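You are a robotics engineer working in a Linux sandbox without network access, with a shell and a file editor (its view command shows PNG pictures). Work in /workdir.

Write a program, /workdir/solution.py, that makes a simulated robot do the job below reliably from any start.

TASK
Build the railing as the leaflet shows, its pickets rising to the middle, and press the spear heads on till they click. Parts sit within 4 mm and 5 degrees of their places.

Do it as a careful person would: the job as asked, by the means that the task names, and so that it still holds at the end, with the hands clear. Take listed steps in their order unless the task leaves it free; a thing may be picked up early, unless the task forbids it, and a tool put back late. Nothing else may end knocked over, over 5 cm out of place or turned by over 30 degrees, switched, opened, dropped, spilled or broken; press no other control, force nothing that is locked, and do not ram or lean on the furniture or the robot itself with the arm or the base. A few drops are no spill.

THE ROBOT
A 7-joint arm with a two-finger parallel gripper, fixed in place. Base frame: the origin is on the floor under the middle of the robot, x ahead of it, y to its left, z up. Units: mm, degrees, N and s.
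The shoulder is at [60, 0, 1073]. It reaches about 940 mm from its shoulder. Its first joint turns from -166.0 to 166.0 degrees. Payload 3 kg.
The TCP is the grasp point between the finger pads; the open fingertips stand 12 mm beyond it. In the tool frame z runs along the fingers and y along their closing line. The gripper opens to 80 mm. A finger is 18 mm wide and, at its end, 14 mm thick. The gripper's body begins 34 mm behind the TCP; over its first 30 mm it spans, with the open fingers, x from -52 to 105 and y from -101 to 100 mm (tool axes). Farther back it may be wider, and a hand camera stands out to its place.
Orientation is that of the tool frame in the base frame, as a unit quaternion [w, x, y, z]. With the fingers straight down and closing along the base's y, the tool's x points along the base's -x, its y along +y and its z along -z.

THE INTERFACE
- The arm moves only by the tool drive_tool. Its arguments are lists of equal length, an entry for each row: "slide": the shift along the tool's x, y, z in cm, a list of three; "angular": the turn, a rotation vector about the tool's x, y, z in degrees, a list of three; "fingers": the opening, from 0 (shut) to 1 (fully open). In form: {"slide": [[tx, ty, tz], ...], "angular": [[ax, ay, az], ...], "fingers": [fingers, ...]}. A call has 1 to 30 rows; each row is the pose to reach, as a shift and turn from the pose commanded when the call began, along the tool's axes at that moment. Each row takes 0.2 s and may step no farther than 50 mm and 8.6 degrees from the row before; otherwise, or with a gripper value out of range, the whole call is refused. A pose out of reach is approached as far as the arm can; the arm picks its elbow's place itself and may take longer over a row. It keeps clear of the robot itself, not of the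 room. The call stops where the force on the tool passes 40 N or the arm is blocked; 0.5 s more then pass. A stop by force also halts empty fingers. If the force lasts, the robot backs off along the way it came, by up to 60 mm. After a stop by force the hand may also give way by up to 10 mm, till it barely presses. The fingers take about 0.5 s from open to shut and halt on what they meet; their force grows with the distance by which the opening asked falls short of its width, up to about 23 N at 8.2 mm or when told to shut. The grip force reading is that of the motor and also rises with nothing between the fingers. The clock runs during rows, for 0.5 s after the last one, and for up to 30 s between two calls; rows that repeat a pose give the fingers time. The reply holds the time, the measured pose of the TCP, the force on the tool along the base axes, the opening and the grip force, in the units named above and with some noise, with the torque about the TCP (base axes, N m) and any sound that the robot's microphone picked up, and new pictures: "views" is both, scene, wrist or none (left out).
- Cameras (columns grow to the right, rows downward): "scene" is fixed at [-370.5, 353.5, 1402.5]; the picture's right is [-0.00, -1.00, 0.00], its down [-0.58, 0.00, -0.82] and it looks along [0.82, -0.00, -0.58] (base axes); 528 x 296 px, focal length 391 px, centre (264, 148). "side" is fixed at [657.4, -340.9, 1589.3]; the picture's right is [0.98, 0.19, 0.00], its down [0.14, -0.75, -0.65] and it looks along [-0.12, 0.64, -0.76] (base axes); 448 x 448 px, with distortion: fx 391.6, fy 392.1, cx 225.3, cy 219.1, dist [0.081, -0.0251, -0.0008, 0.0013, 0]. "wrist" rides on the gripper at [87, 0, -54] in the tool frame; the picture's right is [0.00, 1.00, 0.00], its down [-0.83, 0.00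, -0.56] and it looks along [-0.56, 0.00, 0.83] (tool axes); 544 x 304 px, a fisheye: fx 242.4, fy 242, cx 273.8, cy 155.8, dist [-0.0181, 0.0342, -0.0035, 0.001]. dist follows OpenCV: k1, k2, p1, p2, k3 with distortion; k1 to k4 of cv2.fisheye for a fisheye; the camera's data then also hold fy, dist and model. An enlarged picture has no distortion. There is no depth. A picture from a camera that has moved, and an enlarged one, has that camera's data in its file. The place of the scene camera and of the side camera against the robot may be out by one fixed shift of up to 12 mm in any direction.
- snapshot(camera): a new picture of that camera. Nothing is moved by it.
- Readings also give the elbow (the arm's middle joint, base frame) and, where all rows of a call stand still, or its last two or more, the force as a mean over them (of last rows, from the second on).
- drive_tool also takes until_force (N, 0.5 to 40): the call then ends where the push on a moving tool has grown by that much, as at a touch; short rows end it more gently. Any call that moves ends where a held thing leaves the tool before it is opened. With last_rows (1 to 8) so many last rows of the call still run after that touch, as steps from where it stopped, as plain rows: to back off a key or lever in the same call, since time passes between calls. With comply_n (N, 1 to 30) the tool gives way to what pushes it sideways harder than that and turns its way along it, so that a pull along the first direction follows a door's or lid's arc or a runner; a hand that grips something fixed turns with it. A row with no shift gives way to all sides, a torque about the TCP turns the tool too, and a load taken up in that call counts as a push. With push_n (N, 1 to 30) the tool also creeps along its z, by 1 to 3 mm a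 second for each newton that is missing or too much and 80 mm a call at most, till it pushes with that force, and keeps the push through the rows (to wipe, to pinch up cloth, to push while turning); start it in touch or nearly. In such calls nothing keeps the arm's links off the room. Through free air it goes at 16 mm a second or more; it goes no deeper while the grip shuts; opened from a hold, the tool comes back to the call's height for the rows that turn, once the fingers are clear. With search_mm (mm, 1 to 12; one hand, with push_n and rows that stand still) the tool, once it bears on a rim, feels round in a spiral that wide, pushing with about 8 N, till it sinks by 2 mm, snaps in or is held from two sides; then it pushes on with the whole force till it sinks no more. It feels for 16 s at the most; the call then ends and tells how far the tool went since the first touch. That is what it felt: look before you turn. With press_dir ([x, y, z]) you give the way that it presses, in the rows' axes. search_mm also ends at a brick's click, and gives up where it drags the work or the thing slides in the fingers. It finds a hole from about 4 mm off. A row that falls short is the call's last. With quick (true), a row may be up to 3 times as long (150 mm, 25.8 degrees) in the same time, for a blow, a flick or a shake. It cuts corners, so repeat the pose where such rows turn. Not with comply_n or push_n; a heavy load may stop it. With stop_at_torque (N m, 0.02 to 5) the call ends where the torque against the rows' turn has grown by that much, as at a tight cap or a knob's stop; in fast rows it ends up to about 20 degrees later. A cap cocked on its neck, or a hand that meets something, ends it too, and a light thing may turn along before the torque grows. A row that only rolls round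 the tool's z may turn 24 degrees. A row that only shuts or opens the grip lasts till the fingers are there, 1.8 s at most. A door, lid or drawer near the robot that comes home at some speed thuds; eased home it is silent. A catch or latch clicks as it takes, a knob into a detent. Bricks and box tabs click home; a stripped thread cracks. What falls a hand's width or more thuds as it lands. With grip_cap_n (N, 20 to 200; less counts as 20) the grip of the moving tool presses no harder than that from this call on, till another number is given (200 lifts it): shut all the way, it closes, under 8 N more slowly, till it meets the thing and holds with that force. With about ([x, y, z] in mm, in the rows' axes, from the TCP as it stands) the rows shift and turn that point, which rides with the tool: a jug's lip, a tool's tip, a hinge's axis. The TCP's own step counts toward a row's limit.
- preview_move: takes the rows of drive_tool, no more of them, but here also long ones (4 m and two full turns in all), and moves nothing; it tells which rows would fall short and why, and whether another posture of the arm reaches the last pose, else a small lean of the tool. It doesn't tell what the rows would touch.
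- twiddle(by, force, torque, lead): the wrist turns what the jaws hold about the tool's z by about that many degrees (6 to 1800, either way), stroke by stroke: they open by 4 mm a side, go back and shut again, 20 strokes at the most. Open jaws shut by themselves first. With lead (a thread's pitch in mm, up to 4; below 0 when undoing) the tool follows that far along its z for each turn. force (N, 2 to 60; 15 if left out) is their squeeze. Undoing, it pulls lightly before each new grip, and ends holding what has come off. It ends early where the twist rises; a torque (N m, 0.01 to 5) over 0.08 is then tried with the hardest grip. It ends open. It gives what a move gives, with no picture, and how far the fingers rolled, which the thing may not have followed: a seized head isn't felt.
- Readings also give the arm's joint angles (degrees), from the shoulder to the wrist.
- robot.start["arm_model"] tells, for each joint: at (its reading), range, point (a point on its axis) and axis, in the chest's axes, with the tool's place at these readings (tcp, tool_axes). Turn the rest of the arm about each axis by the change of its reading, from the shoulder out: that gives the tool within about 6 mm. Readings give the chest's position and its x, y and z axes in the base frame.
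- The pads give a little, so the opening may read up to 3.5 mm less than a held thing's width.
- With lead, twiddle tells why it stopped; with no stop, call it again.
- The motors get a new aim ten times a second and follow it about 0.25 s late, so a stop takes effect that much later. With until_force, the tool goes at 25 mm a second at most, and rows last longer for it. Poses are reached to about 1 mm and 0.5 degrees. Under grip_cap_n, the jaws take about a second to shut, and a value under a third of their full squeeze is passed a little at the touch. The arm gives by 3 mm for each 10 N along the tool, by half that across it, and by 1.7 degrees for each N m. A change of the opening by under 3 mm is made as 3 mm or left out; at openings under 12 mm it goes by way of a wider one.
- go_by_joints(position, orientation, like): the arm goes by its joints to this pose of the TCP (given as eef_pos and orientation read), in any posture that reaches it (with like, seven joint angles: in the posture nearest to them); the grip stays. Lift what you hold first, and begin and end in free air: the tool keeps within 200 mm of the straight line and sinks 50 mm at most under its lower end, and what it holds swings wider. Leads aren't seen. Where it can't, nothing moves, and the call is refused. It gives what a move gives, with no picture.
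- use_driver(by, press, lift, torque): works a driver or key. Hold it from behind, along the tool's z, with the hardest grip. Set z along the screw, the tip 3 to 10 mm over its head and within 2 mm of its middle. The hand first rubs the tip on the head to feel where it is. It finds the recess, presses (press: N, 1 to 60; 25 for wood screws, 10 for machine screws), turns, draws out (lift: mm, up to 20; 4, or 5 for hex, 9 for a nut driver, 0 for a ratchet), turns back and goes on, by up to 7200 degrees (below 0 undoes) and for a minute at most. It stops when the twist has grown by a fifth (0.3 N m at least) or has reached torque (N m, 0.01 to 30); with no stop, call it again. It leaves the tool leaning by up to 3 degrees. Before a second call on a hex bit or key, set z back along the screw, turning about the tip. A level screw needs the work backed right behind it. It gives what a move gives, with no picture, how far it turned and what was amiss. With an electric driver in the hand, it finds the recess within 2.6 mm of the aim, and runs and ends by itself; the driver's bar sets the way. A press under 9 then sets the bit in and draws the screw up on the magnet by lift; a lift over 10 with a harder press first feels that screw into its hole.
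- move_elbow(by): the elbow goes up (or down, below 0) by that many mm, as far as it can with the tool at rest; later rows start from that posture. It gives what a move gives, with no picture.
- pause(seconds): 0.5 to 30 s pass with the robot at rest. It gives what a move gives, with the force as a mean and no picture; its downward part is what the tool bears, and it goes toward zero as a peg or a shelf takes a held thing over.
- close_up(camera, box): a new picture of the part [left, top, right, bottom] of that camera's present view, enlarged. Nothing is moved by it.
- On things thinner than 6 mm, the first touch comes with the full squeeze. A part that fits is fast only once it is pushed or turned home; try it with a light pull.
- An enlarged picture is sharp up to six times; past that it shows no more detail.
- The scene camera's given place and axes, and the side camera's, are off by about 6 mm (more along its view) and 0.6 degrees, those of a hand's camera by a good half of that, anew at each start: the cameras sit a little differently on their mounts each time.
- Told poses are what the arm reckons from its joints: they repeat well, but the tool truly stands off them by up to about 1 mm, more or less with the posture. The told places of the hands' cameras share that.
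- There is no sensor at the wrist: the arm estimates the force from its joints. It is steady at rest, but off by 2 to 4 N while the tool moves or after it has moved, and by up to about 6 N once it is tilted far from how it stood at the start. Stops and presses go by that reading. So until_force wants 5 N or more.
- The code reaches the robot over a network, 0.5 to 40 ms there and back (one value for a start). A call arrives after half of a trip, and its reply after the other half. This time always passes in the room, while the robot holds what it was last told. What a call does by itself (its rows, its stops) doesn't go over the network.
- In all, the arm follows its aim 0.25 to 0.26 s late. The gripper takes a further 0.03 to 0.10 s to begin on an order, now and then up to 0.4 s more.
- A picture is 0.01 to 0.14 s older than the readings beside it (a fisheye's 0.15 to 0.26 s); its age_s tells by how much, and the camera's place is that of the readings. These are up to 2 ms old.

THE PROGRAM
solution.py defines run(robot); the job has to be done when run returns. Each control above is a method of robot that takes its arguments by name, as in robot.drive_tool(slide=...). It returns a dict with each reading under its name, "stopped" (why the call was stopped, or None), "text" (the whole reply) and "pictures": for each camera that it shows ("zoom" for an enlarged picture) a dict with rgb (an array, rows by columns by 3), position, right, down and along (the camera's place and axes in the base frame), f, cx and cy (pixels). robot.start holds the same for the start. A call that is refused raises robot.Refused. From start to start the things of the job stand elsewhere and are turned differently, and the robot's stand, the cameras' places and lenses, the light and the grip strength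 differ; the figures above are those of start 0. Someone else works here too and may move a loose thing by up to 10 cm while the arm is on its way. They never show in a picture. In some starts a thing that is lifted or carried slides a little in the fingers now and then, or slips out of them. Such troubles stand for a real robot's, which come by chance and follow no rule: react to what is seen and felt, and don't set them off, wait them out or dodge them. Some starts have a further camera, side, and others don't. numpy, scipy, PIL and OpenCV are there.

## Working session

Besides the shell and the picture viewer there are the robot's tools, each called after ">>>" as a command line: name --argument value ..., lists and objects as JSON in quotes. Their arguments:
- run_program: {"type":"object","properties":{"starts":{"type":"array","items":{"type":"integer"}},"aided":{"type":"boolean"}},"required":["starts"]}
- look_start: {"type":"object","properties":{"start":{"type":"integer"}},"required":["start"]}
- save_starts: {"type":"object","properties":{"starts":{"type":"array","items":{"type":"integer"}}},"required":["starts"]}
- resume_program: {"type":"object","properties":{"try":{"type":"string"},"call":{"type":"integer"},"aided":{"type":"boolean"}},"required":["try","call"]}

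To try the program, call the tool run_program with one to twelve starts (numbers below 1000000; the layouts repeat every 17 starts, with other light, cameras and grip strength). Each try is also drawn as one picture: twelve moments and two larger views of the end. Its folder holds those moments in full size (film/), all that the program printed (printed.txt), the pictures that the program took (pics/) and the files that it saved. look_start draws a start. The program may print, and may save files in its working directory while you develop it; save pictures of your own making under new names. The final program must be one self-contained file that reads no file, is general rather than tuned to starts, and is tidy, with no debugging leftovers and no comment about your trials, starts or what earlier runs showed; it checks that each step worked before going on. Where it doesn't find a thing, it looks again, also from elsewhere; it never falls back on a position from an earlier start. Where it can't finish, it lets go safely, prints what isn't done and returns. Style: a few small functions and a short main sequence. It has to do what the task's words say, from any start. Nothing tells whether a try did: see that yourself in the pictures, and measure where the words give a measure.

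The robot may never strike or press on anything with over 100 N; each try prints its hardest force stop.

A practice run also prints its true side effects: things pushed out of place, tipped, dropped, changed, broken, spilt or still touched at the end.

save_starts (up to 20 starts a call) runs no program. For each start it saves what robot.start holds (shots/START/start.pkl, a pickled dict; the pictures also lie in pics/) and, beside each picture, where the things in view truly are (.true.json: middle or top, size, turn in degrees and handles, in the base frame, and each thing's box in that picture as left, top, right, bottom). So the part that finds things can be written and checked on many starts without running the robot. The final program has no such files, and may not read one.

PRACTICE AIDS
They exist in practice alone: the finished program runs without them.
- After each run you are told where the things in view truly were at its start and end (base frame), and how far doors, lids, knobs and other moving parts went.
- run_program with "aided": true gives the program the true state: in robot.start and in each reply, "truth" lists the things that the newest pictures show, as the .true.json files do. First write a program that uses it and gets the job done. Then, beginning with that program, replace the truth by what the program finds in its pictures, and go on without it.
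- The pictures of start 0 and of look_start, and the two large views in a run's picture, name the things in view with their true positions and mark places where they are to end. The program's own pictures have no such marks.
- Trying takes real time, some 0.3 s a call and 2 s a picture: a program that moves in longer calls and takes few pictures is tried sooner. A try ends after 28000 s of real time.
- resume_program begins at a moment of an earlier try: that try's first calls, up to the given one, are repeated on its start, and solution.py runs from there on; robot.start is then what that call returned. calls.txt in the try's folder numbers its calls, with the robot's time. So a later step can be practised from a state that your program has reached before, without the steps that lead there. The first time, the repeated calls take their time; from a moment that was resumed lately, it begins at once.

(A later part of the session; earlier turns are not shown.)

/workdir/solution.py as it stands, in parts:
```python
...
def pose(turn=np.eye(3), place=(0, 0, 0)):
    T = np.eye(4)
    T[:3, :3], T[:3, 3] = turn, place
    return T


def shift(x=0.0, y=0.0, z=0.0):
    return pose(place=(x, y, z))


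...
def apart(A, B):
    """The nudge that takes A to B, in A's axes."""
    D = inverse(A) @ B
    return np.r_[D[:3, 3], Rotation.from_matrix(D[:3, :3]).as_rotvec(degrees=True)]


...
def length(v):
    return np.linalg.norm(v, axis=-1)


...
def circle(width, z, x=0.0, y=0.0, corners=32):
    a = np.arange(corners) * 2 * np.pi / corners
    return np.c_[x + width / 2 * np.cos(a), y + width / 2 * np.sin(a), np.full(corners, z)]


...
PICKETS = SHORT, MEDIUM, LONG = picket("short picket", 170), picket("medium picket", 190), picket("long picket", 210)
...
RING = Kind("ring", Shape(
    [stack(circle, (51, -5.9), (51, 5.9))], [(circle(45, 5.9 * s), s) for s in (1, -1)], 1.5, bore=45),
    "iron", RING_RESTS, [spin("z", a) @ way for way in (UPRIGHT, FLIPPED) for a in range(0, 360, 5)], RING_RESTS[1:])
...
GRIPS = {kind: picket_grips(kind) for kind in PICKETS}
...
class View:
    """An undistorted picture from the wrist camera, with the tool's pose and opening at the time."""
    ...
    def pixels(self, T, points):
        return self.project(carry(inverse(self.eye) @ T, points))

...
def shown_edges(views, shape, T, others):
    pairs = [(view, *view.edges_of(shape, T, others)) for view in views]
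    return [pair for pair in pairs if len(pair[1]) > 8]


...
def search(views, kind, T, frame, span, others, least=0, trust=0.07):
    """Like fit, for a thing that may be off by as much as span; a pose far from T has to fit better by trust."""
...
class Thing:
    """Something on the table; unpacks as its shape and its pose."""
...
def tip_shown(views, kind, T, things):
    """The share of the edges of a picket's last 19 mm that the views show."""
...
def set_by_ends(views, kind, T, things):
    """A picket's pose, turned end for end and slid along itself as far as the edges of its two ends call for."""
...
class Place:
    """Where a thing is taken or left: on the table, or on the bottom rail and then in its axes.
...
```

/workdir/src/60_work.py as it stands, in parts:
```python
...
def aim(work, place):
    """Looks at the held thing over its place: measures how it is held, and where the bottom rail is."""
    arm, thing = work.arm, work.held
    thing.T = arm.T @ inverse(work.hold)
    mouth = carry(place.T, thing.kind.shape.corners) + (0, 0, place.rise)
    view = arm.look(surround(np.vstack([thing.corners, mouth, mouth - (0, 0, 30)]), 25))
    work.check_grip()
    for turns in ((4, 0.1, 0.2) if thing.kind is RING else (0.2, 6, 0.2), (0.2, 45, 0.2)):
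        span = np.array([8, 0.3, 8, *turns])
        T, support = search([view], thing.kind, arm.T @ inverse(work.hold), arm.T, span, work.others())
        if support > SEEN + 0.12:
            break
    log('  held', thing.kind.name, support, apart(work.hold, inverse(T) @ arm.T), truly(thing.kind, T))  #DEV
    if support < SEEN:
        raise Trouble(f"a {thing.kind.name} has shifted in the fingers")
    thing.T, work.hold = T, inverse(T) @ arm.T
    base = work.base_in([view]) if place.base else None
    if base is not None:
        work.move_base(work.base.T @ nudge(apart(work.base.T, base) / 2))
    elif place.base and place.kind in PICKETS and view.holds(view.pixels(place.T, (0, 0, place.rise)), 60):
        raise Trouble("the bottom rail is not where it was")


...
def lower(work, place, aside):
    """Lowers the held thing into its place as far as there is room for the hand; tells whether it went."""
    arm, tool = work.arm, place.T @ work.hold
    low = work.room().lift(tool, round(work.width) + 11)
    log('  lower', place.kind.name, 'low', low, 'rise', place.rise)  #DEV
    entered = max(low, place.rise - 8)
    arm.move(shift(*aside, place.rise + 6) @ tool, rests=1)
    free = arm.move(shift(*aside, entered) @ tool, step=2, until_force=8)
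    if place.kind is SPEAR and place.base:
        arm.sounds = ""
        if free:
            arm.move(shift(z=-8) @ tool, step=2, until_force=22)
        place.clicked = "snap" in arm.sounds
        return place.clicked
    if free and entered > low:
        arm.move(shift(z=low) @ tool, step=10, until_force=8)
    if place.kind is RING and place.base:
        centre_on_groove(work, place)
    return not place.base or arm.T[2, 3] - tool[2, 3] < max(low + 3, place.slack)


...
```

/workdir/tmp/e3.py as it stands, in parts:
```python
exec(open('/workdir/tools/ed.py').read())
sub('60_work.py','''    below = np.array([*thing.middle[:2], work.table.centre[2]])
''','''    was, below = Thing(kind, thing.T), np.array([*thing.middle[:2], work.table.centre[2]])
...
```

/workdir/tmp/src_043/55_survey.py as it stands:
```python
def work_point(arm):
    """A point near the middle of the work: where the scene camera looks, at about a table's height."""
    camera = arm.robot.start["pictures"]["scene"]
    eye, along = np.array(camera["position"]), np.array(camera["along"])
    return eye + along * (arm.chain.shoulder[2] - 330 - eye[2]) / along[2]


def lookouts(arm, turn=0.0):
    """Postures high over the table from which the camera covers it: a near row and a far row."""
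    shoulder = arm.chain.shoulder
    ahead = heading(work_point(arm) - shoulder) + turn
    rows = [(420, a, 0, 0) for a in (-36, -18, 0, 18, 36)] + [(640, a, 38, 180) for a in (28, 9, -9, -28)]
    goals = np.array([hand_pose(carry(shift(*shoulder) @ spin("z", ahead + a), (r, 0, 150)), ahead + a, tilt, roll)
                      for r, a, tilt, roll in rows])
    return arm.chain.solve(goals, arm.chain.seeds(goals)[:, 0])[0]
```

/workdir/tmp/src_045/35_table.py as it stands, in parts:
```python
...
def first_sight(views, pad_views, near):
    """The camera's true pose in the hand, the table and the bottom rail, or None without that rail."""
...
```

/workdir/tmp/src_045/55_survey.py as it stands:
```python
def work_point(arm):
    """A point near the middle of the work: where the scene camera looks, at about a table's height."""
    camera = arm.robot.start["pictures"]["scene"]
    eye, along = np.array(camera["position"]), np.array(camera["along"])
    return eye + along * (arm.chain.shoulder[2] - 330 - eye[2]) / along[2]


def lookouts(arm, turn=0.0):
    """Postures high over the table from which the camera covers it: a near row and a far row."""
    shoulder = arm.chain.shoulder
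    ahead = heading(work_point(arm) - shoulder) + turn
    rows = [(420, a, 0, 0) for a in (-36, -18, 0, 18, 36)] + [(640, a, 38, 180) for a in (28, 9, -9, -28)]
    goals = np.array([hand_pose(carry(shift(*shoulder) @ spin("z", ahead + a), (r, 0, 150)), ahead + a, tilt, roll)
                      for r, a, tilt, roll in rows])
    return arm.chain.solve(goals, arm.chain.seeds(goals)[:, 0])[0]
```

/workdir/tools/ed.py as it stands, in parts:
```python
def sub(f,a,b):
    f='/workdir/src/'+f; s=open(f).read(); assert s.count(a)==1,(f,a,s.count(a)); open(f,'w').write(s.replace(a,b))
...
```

```bash
cd /workdir; python tools/sheet.py runs/044_start173 19 31 400; sed -n 18,60p src/30_vision.py; sed -n 217,237p src/30_vision.py; sed -n 247,264p src/35_table.py; cat runs/044_start173/pics/004_zoom.json
```

```text
195
class View:
    """An undistorted picture from the wrist camera, with the tool's pose and opening at the time."""

    def __init__(self, picture, opening, lens=LENS, table_tint=None):
        axes = Rotation.from_matrix(np.array([picture[k] for k in ("right", "down", "along")]).T)
        self.tool = pose(axes.as_matrix(), picture["position"]) @ inverse(LENS)
        self.eye, self.opening, self.table_tint = self.tool @ lens, opening, table_tint
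        self.f, self.centre = picture["f"], np.array([picture["cx"], picture["cy"]]) - 0.5
        self.rgb, self.hand = picture["rgb"], [(fingers(round(opening)), self.tool), (PALM, self.tool)]
        self.size = np.array(self.rgb.shape[1::-1])
        self.lab = cv2.cvtColor(self.rgb.astype(np.float32) / 255, cv2.COLOR_RGB2Lab) * np.float32([1, 1.5, 1.5])

    @cached_property
    def colours(self):
        """For each colour, how likely each pixel is to be of it."""
        tint = tints(self.rgb) - self.table_tint
        odds = [sum(np.exp(-0.5 * np.sum(((tint - mean) / spread) ** 2, 2)) for mean, spread in np.float32(shades))
                for shades in COLOURS.values()]
        total = sum(odds) + 0.003
        return {name: np.float16(odd / total) for name, odd in zip(COLOURS, odds)}

    def detail(self):
        """The fine pattern of light and dark, outside the hand."""
        fine, coarse = (cv2.GaussianBlur(self.lab[..., 0], (0, 0), blur) for blur in (1.5, 5))
        return np.tanh((fine - coarse) / 1.5) * self.outside([])

    def project(self, points):
        """Pixels of points given in the camera's axes."""
        return points[..., :2] / np.maximum(points[..., 2:], 1) * self.f + self.centre

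    def pixels(self, T, points):
        return self.project(carry(inverse(self.eye) @ T, points))

    def holds(self, pixels, margin=4):
        return np.all((pixels > margin) & (pixels < self.size - margin), -1)

    def sample(self, image, pixels):
        column, row = np.moveaxis(np.clip(pixels.round(), 0, self.size - 1).astype(int), -1, 0)
        return np.float32(image[row, column])

    def open_to(self, T, points, others):
        """Which of the points are in the picture and behind nothing."""
        shown = self.holds(self.pixels(T, points))
def search(views, kind, T, frame, span, others, least=0, trust=0.07):
    """Like fit, for a thing that may be off by as much as span; a pose far from T has to fit better by trust."""
    radii = length(carry(inverse(frame) @ T, kind.shape.corners)[:, CROSSWISE]).max(0)
    strides = np.clip(kind.shape.step, 2, 3) * np.r_[1, 1, 1, np.degrees(1.5 / radii)]
    steps = [np.arange(-n, n + 1) * stride for n, stride in zip(span // strides, strides)]
    shifts = np.array(list(itertools.product(*steps[:3]))) @ frame[:3, :3].T
    found = []
    for turn in itertools.product(*steps[3:]):
        U = frame @ nudge((0, 0, 0, *turn)) @ inverse(frame) @ T
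        pairs = shown_edges(views, kind.shape, U, others)
        score = sum((view.match(U, points, ways, shifts) for view, points, ways in pairs), np.zeros(len(shifts)))
        found.append((score.max() / (20 + sum(len(pair[1]) for pair in pairs)), shift(*shifts[score.argmax()]) @ U))
    starts = [T] + [U for _, U in sorted(found, key=lambda entry: -entry[0])[:2]]
    kept, *moved = (fit(views, kind, U, frame, np.clip(span, least, 3), others) for U in starts)
    best = max(moved, key=lambda entry: entry[1])
    T, support = best if best[1] > kept[1] + trust else kept
    if kind is COLLAR:
        return fit(views, kind, turned_by_hole(views, T, others), frame, np.clip(span, least, 3), others)
    return T, support


def first_sight(views, pad_views, near):
    """The camera's true pose in the hand, the table and the bottom rail, or None without that rail."""
    lens = lens_by_pads(pad_views)
    for view in views:
        view.eye = view.tool @ lens
    table = Table(views, near)
    for T in guesses(views, table, BASE, BASE.rests, [])[:5]:
        T = search(views, BASE, T, level(T, BASE), np.array([14, 6, 14, 0.1, 0.1, 1.5]), [])[0]
        true_lens, T, support = lens_by_rail(views, lens, T)
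        log('rail', [support])  #DEV
        if support > 0.6:
            for view in views:
                view.eye = view.tool @ true_lens
            table.centre[2] = T[2, 3]
            return true_lens, table, Thing(BASE, T)
    return None


{"position": [368.3, 126.9, 1276.3], "right": [-0.3791, 0.9254, -0.0021], "down": [0.7633, 0.3139, 0.5648], "along": [0.5232, 0.2126, -0.8252], "f": 405.5, "cx": 272.7, "cy": 351.1, "age_s": 0.229}
```

View /workdir/tmp/a.png

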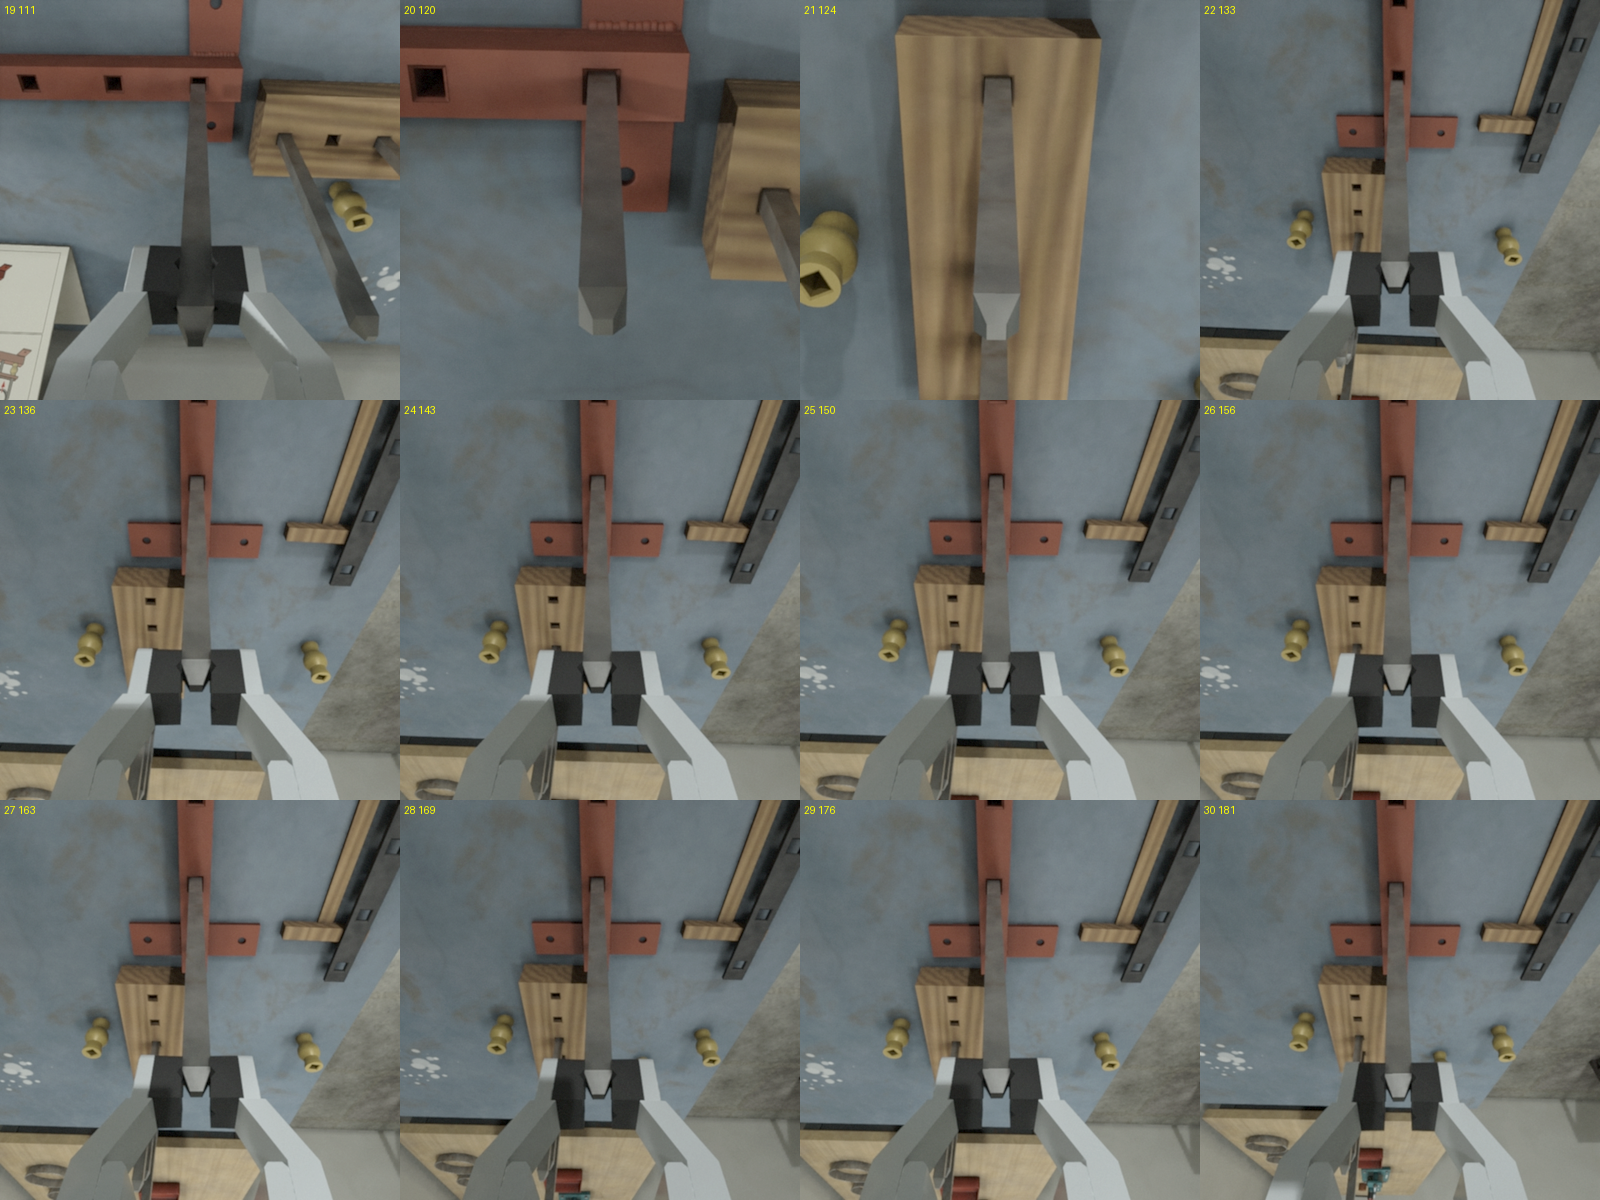

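```bash
cd /workdir; cat > tmp/slide.py <<'E'
import sys, glob, json, pickle, time, numpy as np, cv2
sys.path.insert(0,'/workdir')
from solution import *
np.set_printoptions(precision=2, suppress=True, linewidth=200)
run=sys.argv[1]
ps=sorted(glob.glob(run+"/pics/*zoom*.png"), key=lambda s:int(s.split("/")[-1].split("_")[0]))
def pic(i):
    d=json.load(open(ps[i][:-4]+'.json')); d['rgb']=cv2.imread(ps[i])[:,:,::-1].copy(); return d
views=[View(pic(i),80) for i in range(9)]; pads=[View(pic(9),30),View(pic(10),80)]
lens,table,base=first_sight(views,pads,np.mean([v.tool[:3,3] for v in views],0)*(1,1,0)+(150,0,740))
print(base.T)
pickle.dump((lens,table.tint,base.T),open('tmp/slide_%s.pkl'%run[-3:],'wb'))
E
grep -n "def work_point" -A8 src/55_survey.py; sed -n 205,232p src/35_table.py; timeout 100 python tmp/slide.py runs/044_start173
```

```text
1:def work_point(arm):
2-    """A point near the middle of the work: where the scene camera looks, at about a table's height."""
3-    camera = arm.robot.start["pictures"]["scene"]
4-    eye, along = np.array(camera["position"]), np.array(camera["along"])
5-    return eye + along * (arm.chain.shoulder[2] - 330 - eye[2]) / along[2]
6-
7-
8-def lookouts(arm, turn=0.0):
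9-    """Postures high over the table from which the camera covers it: a near row and a far row."""
    kinds = max(itertools.permutations(wanted, len(poses)),
                key=lambda kinds: sum(mark[PICKETS.index(kind)] for mark, kind in zip(marks, kinds)))
    return [Thing(kind, T) for kind, T in zip(kinds, poses)]


def tip_shown(views, kind, T, things):
    """The share of the edges of a picket's last 19 mm that the views show."""
    shown, count = 0.0, 3
    for view, points, ways in shown_edges(views, kind.shape, T, things):
        tip = points[:, 2] > kind.shape.high[2] - 19
        if tip.any():
            miss, clear = view.nearest_edge(*view.lines(inverse(view.eye) @ T, points[tip], ways[tip]), 1.5)
            shown, count = shown + clear @ (abs(miss) < 1.5), count + tip.sum()
    return shown / count


def set_by_ends(views, kind, T, things):
    """A picket's pose, turned end for end and slid along itself as far as the edges of its two ends call for."""
    found, slides = [], np.arange(-50, 51)[:, None] * T[:3, 2]
    for U in (T, T @ shift(z=kind.shape.high[2]) @ FLIPPED):
        score, count = 0.0, 10
        for view, points, ways in shown_edges(views, kind.shape, U, things):
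            ends = abs(ways[:, 2]) < 0.99
            score, count = score + view.match(U, points[ends], ways[ends], slides), count + ends.sum()
        score = score / count - length(slides) / 700
        found.append((score.max(), shift(*slides[score.argmax()]) @ U))
    return max(found, key=lambda entry: entry[0])[1]

[[ -0.75  -0.66   0.   398.08]
 [  0.66  -0.75  -0.   489.48]
 [  0.    -0.     1.   739.34]
 [  0.     0.     0.     1.  ]]
```

```bash
cd /workdir; cat > tmp/slide2.py <<'E'
import sys, glob, json, pickle, time, numpy as np, cv2
sys.path.insert(0,'/workdir')
from solution import *
np.set_printoptions(precision=2, suppress=True, linewidth=200)
run=sys.argv[1]; lens,tint,baseT=pickle.load(open('tmp/slide_%s.pkl'%run[-3:],'rb'))
ps=sorted(glob.glob(run+"/pics/*zoom*.png"), key=lambda s:int(s.split("/")[-1].split("_")[0]))
def pic(i):
    d=json.load(open(ps[i][:-4]+'.json')); d['rgb']=cv2.imread(ps[i])[:,:,::-1].copy(); return d
ims=[]
for i,kind in [(18,SHORT),(19,SHORT)]+[(i,MEDIUM) for i in range(22,31)]:
    v=View(pic(i),9,lens,tint); tool=v.tool
    # upright picket square to the rail, planned grip 15 under the tip
    T=shift(*tool[:3,3])@pose(baseT[:3,:3])@shift(z=15-kind.shape.high[2])
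    out=[]
    for span in ([8,.3,8,.2,6,.2],[8,.3,24,.2,6,.2]):
        t=time.time(); U,s=search([v],kind,T,tool,np.array(span),[]); out.append((s,apart(T,U),tip_shown([v],kind,U,[]),time.time()-t))
        if span[2]==8: U0=U
    E_=set_by_ends([v],kind,U0,[])
    print(i,'tilt',np.degrees(np.arccos(-tool[2,2])).round(1),'foot over rail',(T[2,3]-baseT[2,3]-38).round(1),*[f"| {s:.2f} {d} tip {tp:.2f} {dt:.1f}s" for s,d,tp,dt in out],'ends',apart(T,E_))
    im=np.ascontiguousarray(np.uint8(255*(v.rgb/255.)**.7))
    for W,c in ((U0,(255,0,0)),(U,(0,255,0))):
        for view,pts,ways in shown_edges([v],kind.shape,W,[]):
            for p in v.pixels(W,pts): cv2.circle(im,tuple(int(x) for x in p.round()),1,c,-1)
    ims.append(cv2.resize(im,(530,530)))
cv2.imwrite('tmp/a.png',np.vstack([np.hstack(ims[1:4]),np.hstack([ims[4],ims[7],ims[10]])])[:,:,::-1])
E
timeout 200 python tmp/slide2.py runs/044_start173
```

```text
18 tilt 0.2 foot over rail 45.1 | 0.85 [ 0.25 -0.07 -0.16 -0.1  -0.1  -0.  ] tip 0.67 0.5s | 0.85 [ 0.25 -0.07 -0.16 -0.1  -0.1  -0.  ] tip 0.67 0.2s ends [ 0.25 -0.07 -0.16 -0.1  -0.1  -0.  ]
19 tilt 0.4 foot over rail 11.8 | 0.85 [-0.71  0.07 -0.12 -0.04  0.23  0.01] tip 0.70 0.5s | 0.85 [-0.71  0.07 -0.12 -0.04  0.23  0.01] tip 0.70 0.2s ends [-0.71  0.07 -0.12 -0.04  0.23  0.01]
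22 tilt 0.2 foot over rail 44.6 | 0.68 [-2.32 -0.62  1.07 -0.15  0.6   0.  ] tip 0.22 0.6s | 0.82 [ -9.08  -0.55 -17.37  -0.12   3.43   0.  ] tip 0.83 0.2s ends [ -2.5   -0.67 -15.93  -0.15   0.6    0.  ]
23 tilt 0.4 foot over rail 10.9 | 0.71 [-4.4  -0.12  0.52 -0.02  1.39  0.01] tip 0.17 0.4s | 0.95 [  1.31  -0.12 -16.62  -0.04  -0.26   0.  ] tip 0.81 0.2s ends [ -4.81  -0.12 -16.47  -0.02   1.39   0.01]
24 tilt 1.4 foot over rail 11.6 | 0.69 [-3.27 -0.53  0.87 -0.14  0.96  0.01] tip 0.29 0.4s | 0.93 [ -1.01  -0.56 -16.75  -0.16   0.65   0.01] tip 0.84 0.2s ends [ -3.55  -0.57 -16.12  -0.14   0.96   0.01]
25 tilt 2.0 foot over rail 11.0 | 0.74 [-4.17 -0.76 -0.08 -0.2   1.25  0.01] tip 0.22 0.4s | 0.90 [ -1.38  -0.82 -16.73  -0.23   0.8    0.01] tip 0.84 0.2s ends [ -4.52  -0.82 -16.08  -0.2    1.25   0.01]
26 tilt 2.7 foot over rail 10.7 | 0.74 [-4.84  0.15  0.25  0.04  1.53  0.01] tip 0.26 0.4s | 0.91 [ -1.77   0.16 -16.82   0.03   0.99   0.01] tip 0.85 0.1s ends [ -5.27   0.16 -15.75   0.04   1.53   0.01]
27 tilt 3.9 foot over rail 11.1 | 0.66 [ 2.1  -0.48 -0.33 -0.12 -0.9  -0.01] tip 0.23 0.6s | 0.93 [ -0.46  -0.71 -16.69  -0.21   0.64   0.01] tip 0.87 0.2s ends [  2.34  -0.51 -15.33  -0.12  -0.9   -0.01]
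28 tilt 6.0 foot over rail 10.4 | 0.67 [-2.84 -0.14 -0.29 -0.05  0.88  0.01] tip 0.17 0.5s | 0.92 [ -1.33  -0.18 -15.68  -0.07   0.39   0.01] tip 0.87 0.2s ends [ -3.09  -0.15 -16.29  -0.05   0.88   0.01]
29 tilt 4.9 foot over rail 9.2 | 0.69 [-4.03 -1.04 -0.38 -0.28  1.09  0.03] tip 0.28 0.5s | 0.82 [ -0.7   -1.17 -14.62  -0.34  -0.57   0.01] tip 0.80 0.2s ends [ -4.31  -1.11 -15.38  -0.28   1.09   0.03]
30 tilt 10.2 foot over rail 0.0 | 0.76 [ 3.17 -0.86  0.18 -0.24 -1.01 -0.01] tip 0.29 0.5s | 0.76 [ 3.17 -0.86  0.18 -0.24 -1.01 -0.01] tip 0.29 0.2s ends [  0.    -0.12 180.15 179.76  -0.02   1.58]
```

View /workdir/tmp/a.png

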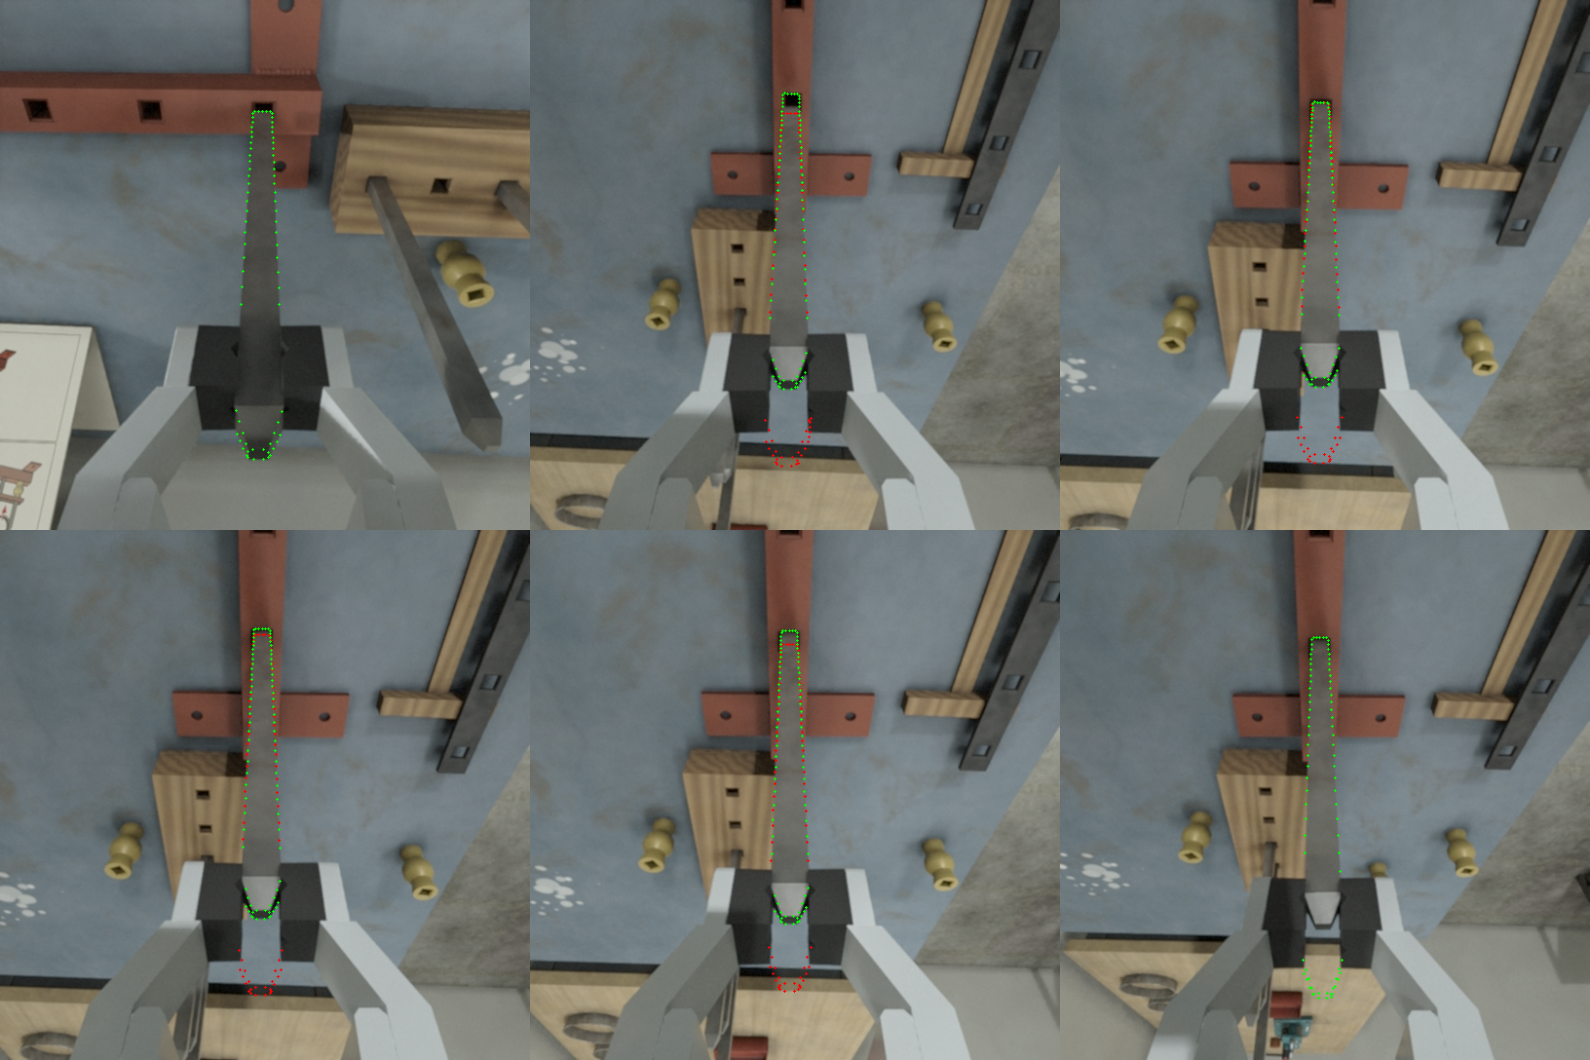

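```bash
cd /workdir; nproc; ls runs/*/pics.pkl | wc -l; cat > tmp/slide3.py <<'E'
import os
os.environ['OMP_NUM_THREADS']=os.environ['OPENBLAS_NUM_THREADS']='1'
import sys, glob, json, pickle, time, numpy as np, cv2
cv2.setNumThreads(1)
sys.path.insert(0,'/workdir')
from solution import *
import solution
from multiprocessing import Pool
np.set_printoptions(precision=1, suppress=True, linewidth=200)
KINDS={k.name:k for k in vars(solution).values() if isinstance(k,Kind)}
def one(path):
    out=[]; f=open(path,'rb'); n=-1; t0=time.time()
    while time.time()-t0<25:
        try: p,opening,lens,tint,clock=pickle.load(f)
        except Exception: break
        n+=1; st=p['state']; held=[t for t in st['things'] if t[2]]
        if not held or 'picket' not in held[0][0] or opening>14: continue
        p['rgb']=cv2.imdecode(p['rgb'],1); v=View(p,opening,lens,tint); kind=KINDS[held[0][0]]
        others=[Thing(KINDS[t[0]],t[1]) for t in st['things'] if not t[2]]
        T=v.tool@inverse(st['hold']); ax=abs(st['hold'][2,:3])
        U,s=search([v],kind,T,v.tool,np.array([8,.3,8,.2,6,.2]),others)
        span=np.array([8+16*ax[0],.3,8+16*ax[2],.2,6,.2])
        W,w=search([v],kind,T,v.tool,span,others)
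        X,x=search([v],kind,U@shift(z=15),v.tool,span,others)
        out.append((path,n,ax[2],s,w,apart(U,W),x,apart(U,X)))
    return out
paths=sorted(glob.glob('runs/04[012]*/pics.pkl')+glob.glob('runs/03*/pics.pkl'))[::-1][:32]
with Pool(os.cpu_count()) as P: res=[r for o in P.imap_unordered(one,paths) for r in o]
print(len(res),'mid grips',sum(r[2]<.6 for r in res))
for r in res:
    if length(r[5][:3])>1.5: print('DIFF',r[0][5:17],r[1],'ax %.2f narrow %.2f wide %.2f'%r[2:5],r[5])
miss=[r for r in res if abs(r[7][2])>4]
print('15 mm slide not found:',len(miss),'of which mid',sum(r[2]<.6 for r in miss))
for r in miss[:25]: print('  ',r[0][5:17],r[1],'ax %.2f %.2f'%r[2:4],'%.2f'%r[6],r[7])
E
timeout 150 python tmp/slide3.py
```

```text
2
133
273 mid grips 21
DIFF 041_start153 21 ax 0.94 narrow 0.81 wide 0.90 [ -1.3  -0.1 -19.2  -0.    1.    0. ]
DIFF 036_start129 25 ax 1.00 narrow 0.81 wide 0.94 [ 2.1 -0.1 -9.4 -0.  -0.9 -0. ]
15 mm slide not found: 60 of which mid 10
   042_start158 24 ax 0.98 0.94 0.75 [-2.5 -0.  15.4 -0.   1.  -0. ]
   042_start158 43 ax 1.00 0.97 0.81 [-0.  -0.  15.8 -0.  -0.   0. ]
   042_start156 26 ax 0.98 0.95 0.75 [-0.  -1.8 15.3 -0.7  0.   0. ]
   042_start157 44 ax 0.26 0.34 0.32 [-0.2 -0.  14.8 -0.   0.3  0. ]
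   042_start157 58 ax 0.00 0.91 0.83 [ 0.2 -0.  15.1 -0.  -0.1 -0. ]
   042_start157 59 ax 0.00 0.90 0.82 [ 0.9 -0.  15.3 -0.  -0.4 -0. ]
   042_start155 13 ax 0.94 0.91 0.81 [-0.1 -0.  15.2 -0.  -0.1  0. ]
   042_start155 29 ax 0.98 0.85 0.77 [-0.6  0.  15.1  0.   0.3  0. ]
   042_start155 30 ax 0.99 0.86 0.78 [-0.3  0.  15.4  0.   0.1  0. ]
   042_start152 25 ax 1.00 0.94 0.77 [ 0.1 -1.1 15.  -0.5 -0.   0. ]
   042_start152 30 ax 1.00 0.94 0.84 [-1.5 -0.  16.4 -0.   0.6  0. ]
   042_start152 33 ax 0.98 0.92 0.90 [ 1.3  0.  15.4  0.  -0.5  0. ]
   042_start152 34 ax 0.99 0.88 0.86 [ 0.4  0.  15.5  0.  -0.2  0. ]
   042_start152 37 ax 1.00 0.92 0.77 [ 0.9  0.  14.7  0.  -0.5  0. ]
   042_start152 38 ax 1.00 0.94 0.83 [-0.9 -0.  14.3 -0.   0.2  0. ]
   042_start152 41 ax 1.00 0.94 0.87 [ 0.1  0.  15.9  0.  -0.1  0. ]
   042_start152 42 ax 1.00 0.94 0.77 [-0.3  0.  15.   0.  -0.   0. ]
   041_start153 20 ax 0.94 0.79 0.83 [ 0.7 -0.1 15.3 -0.  -0.6 -0. ]
   041_start153 21 ax 0.94 0.81 0.83 [-1.5 -0.1 15.1 -0.1  0.5  0. ]
   041_start152 29 ax 1.00 0.91 0.82 [ 0.3  0.  15.7  0.  -0.3  0. ]
   041_start152 30 ax 1.00 0.95 0.77 [ 0.8 -0.  15.  -0.  -0.5  0. ]
   041_start152 33 ax 0.98 0.87 0.86 [ 0.5 -0.  15.1 -0.  -0.2  0. ]
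   041_start152 34 ax 0.98 0.87 0.85 [-0.7  0.  15.2  0.   0.2  0. ]
   041_start152 37 ax 1.00 0.96 0.81 [ 0.   1.2 15.   0.6 -0.  -0. ]
   041_start152 46 ax 0.47 0.81 0.83 [ 4.8 -0.1 -8.5 -0.  -2.7 -0. ]
```

```bash
cd /workdir; python - <<'E'
exec(open('/workdir/tools/ed.py').read())
sub('60_work.py',"""    for turns in ((4, 0.1, 0.2) if thing.kind is RING else (0.2, 6, 0.2), (0.2, 45, 0.2)):
        span = np.array([8, 0.3, 8, *turns])
""","""    slides = (8, 0.3, 8) + abs(work.hold[2, :3]) * (16, 0, 16) * (thing.kind in PICKETS)        # most along a picket
    for turns in ((4, 0.1, 0.2) if thing.kind is RING else (0.2, 6, 0.2), (0.2, 45, 0.2)):
        span = np.array([*slides, *turns])
""")
sub('60_work.py',"""    return not place.base or arm.T[2, 3] - tool[2, 3] < max(low + 3, place.slack)
""","""    in_hole = free and place.kind in PICKETS        # one that hangs low in the fingers meets the hole's floor early
    return not place.base or in_hole or arm.T[2, 3] - tool[2, 3] < max(low + 3, place.slack)
""")
E
bash tools/build.sh final; awk 'length>120' solution.py; grep -n 'DEV' solution.py; python -c "
import solution, numpy as np
from solution import *
for g,k in ((GRIPS[LONG][5],LONG),(GRIPS[RING][0],RING)):
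    s=(8, 0.3, 8) + abs(g.hold[2, :3]) * (16, 0, 16) * (k in PICKETS); print(s, hash(g)!=0)
p=Place(LONG,np.eye(4)); p.balked.add(g); print('ok')"; rm -rf tmp/src_045; cp -r src tmp/src_045
```

```text
1867 solution.py
[16.          0.3        21.85640646] True
[8.  0.3 8. ] True
ok
```

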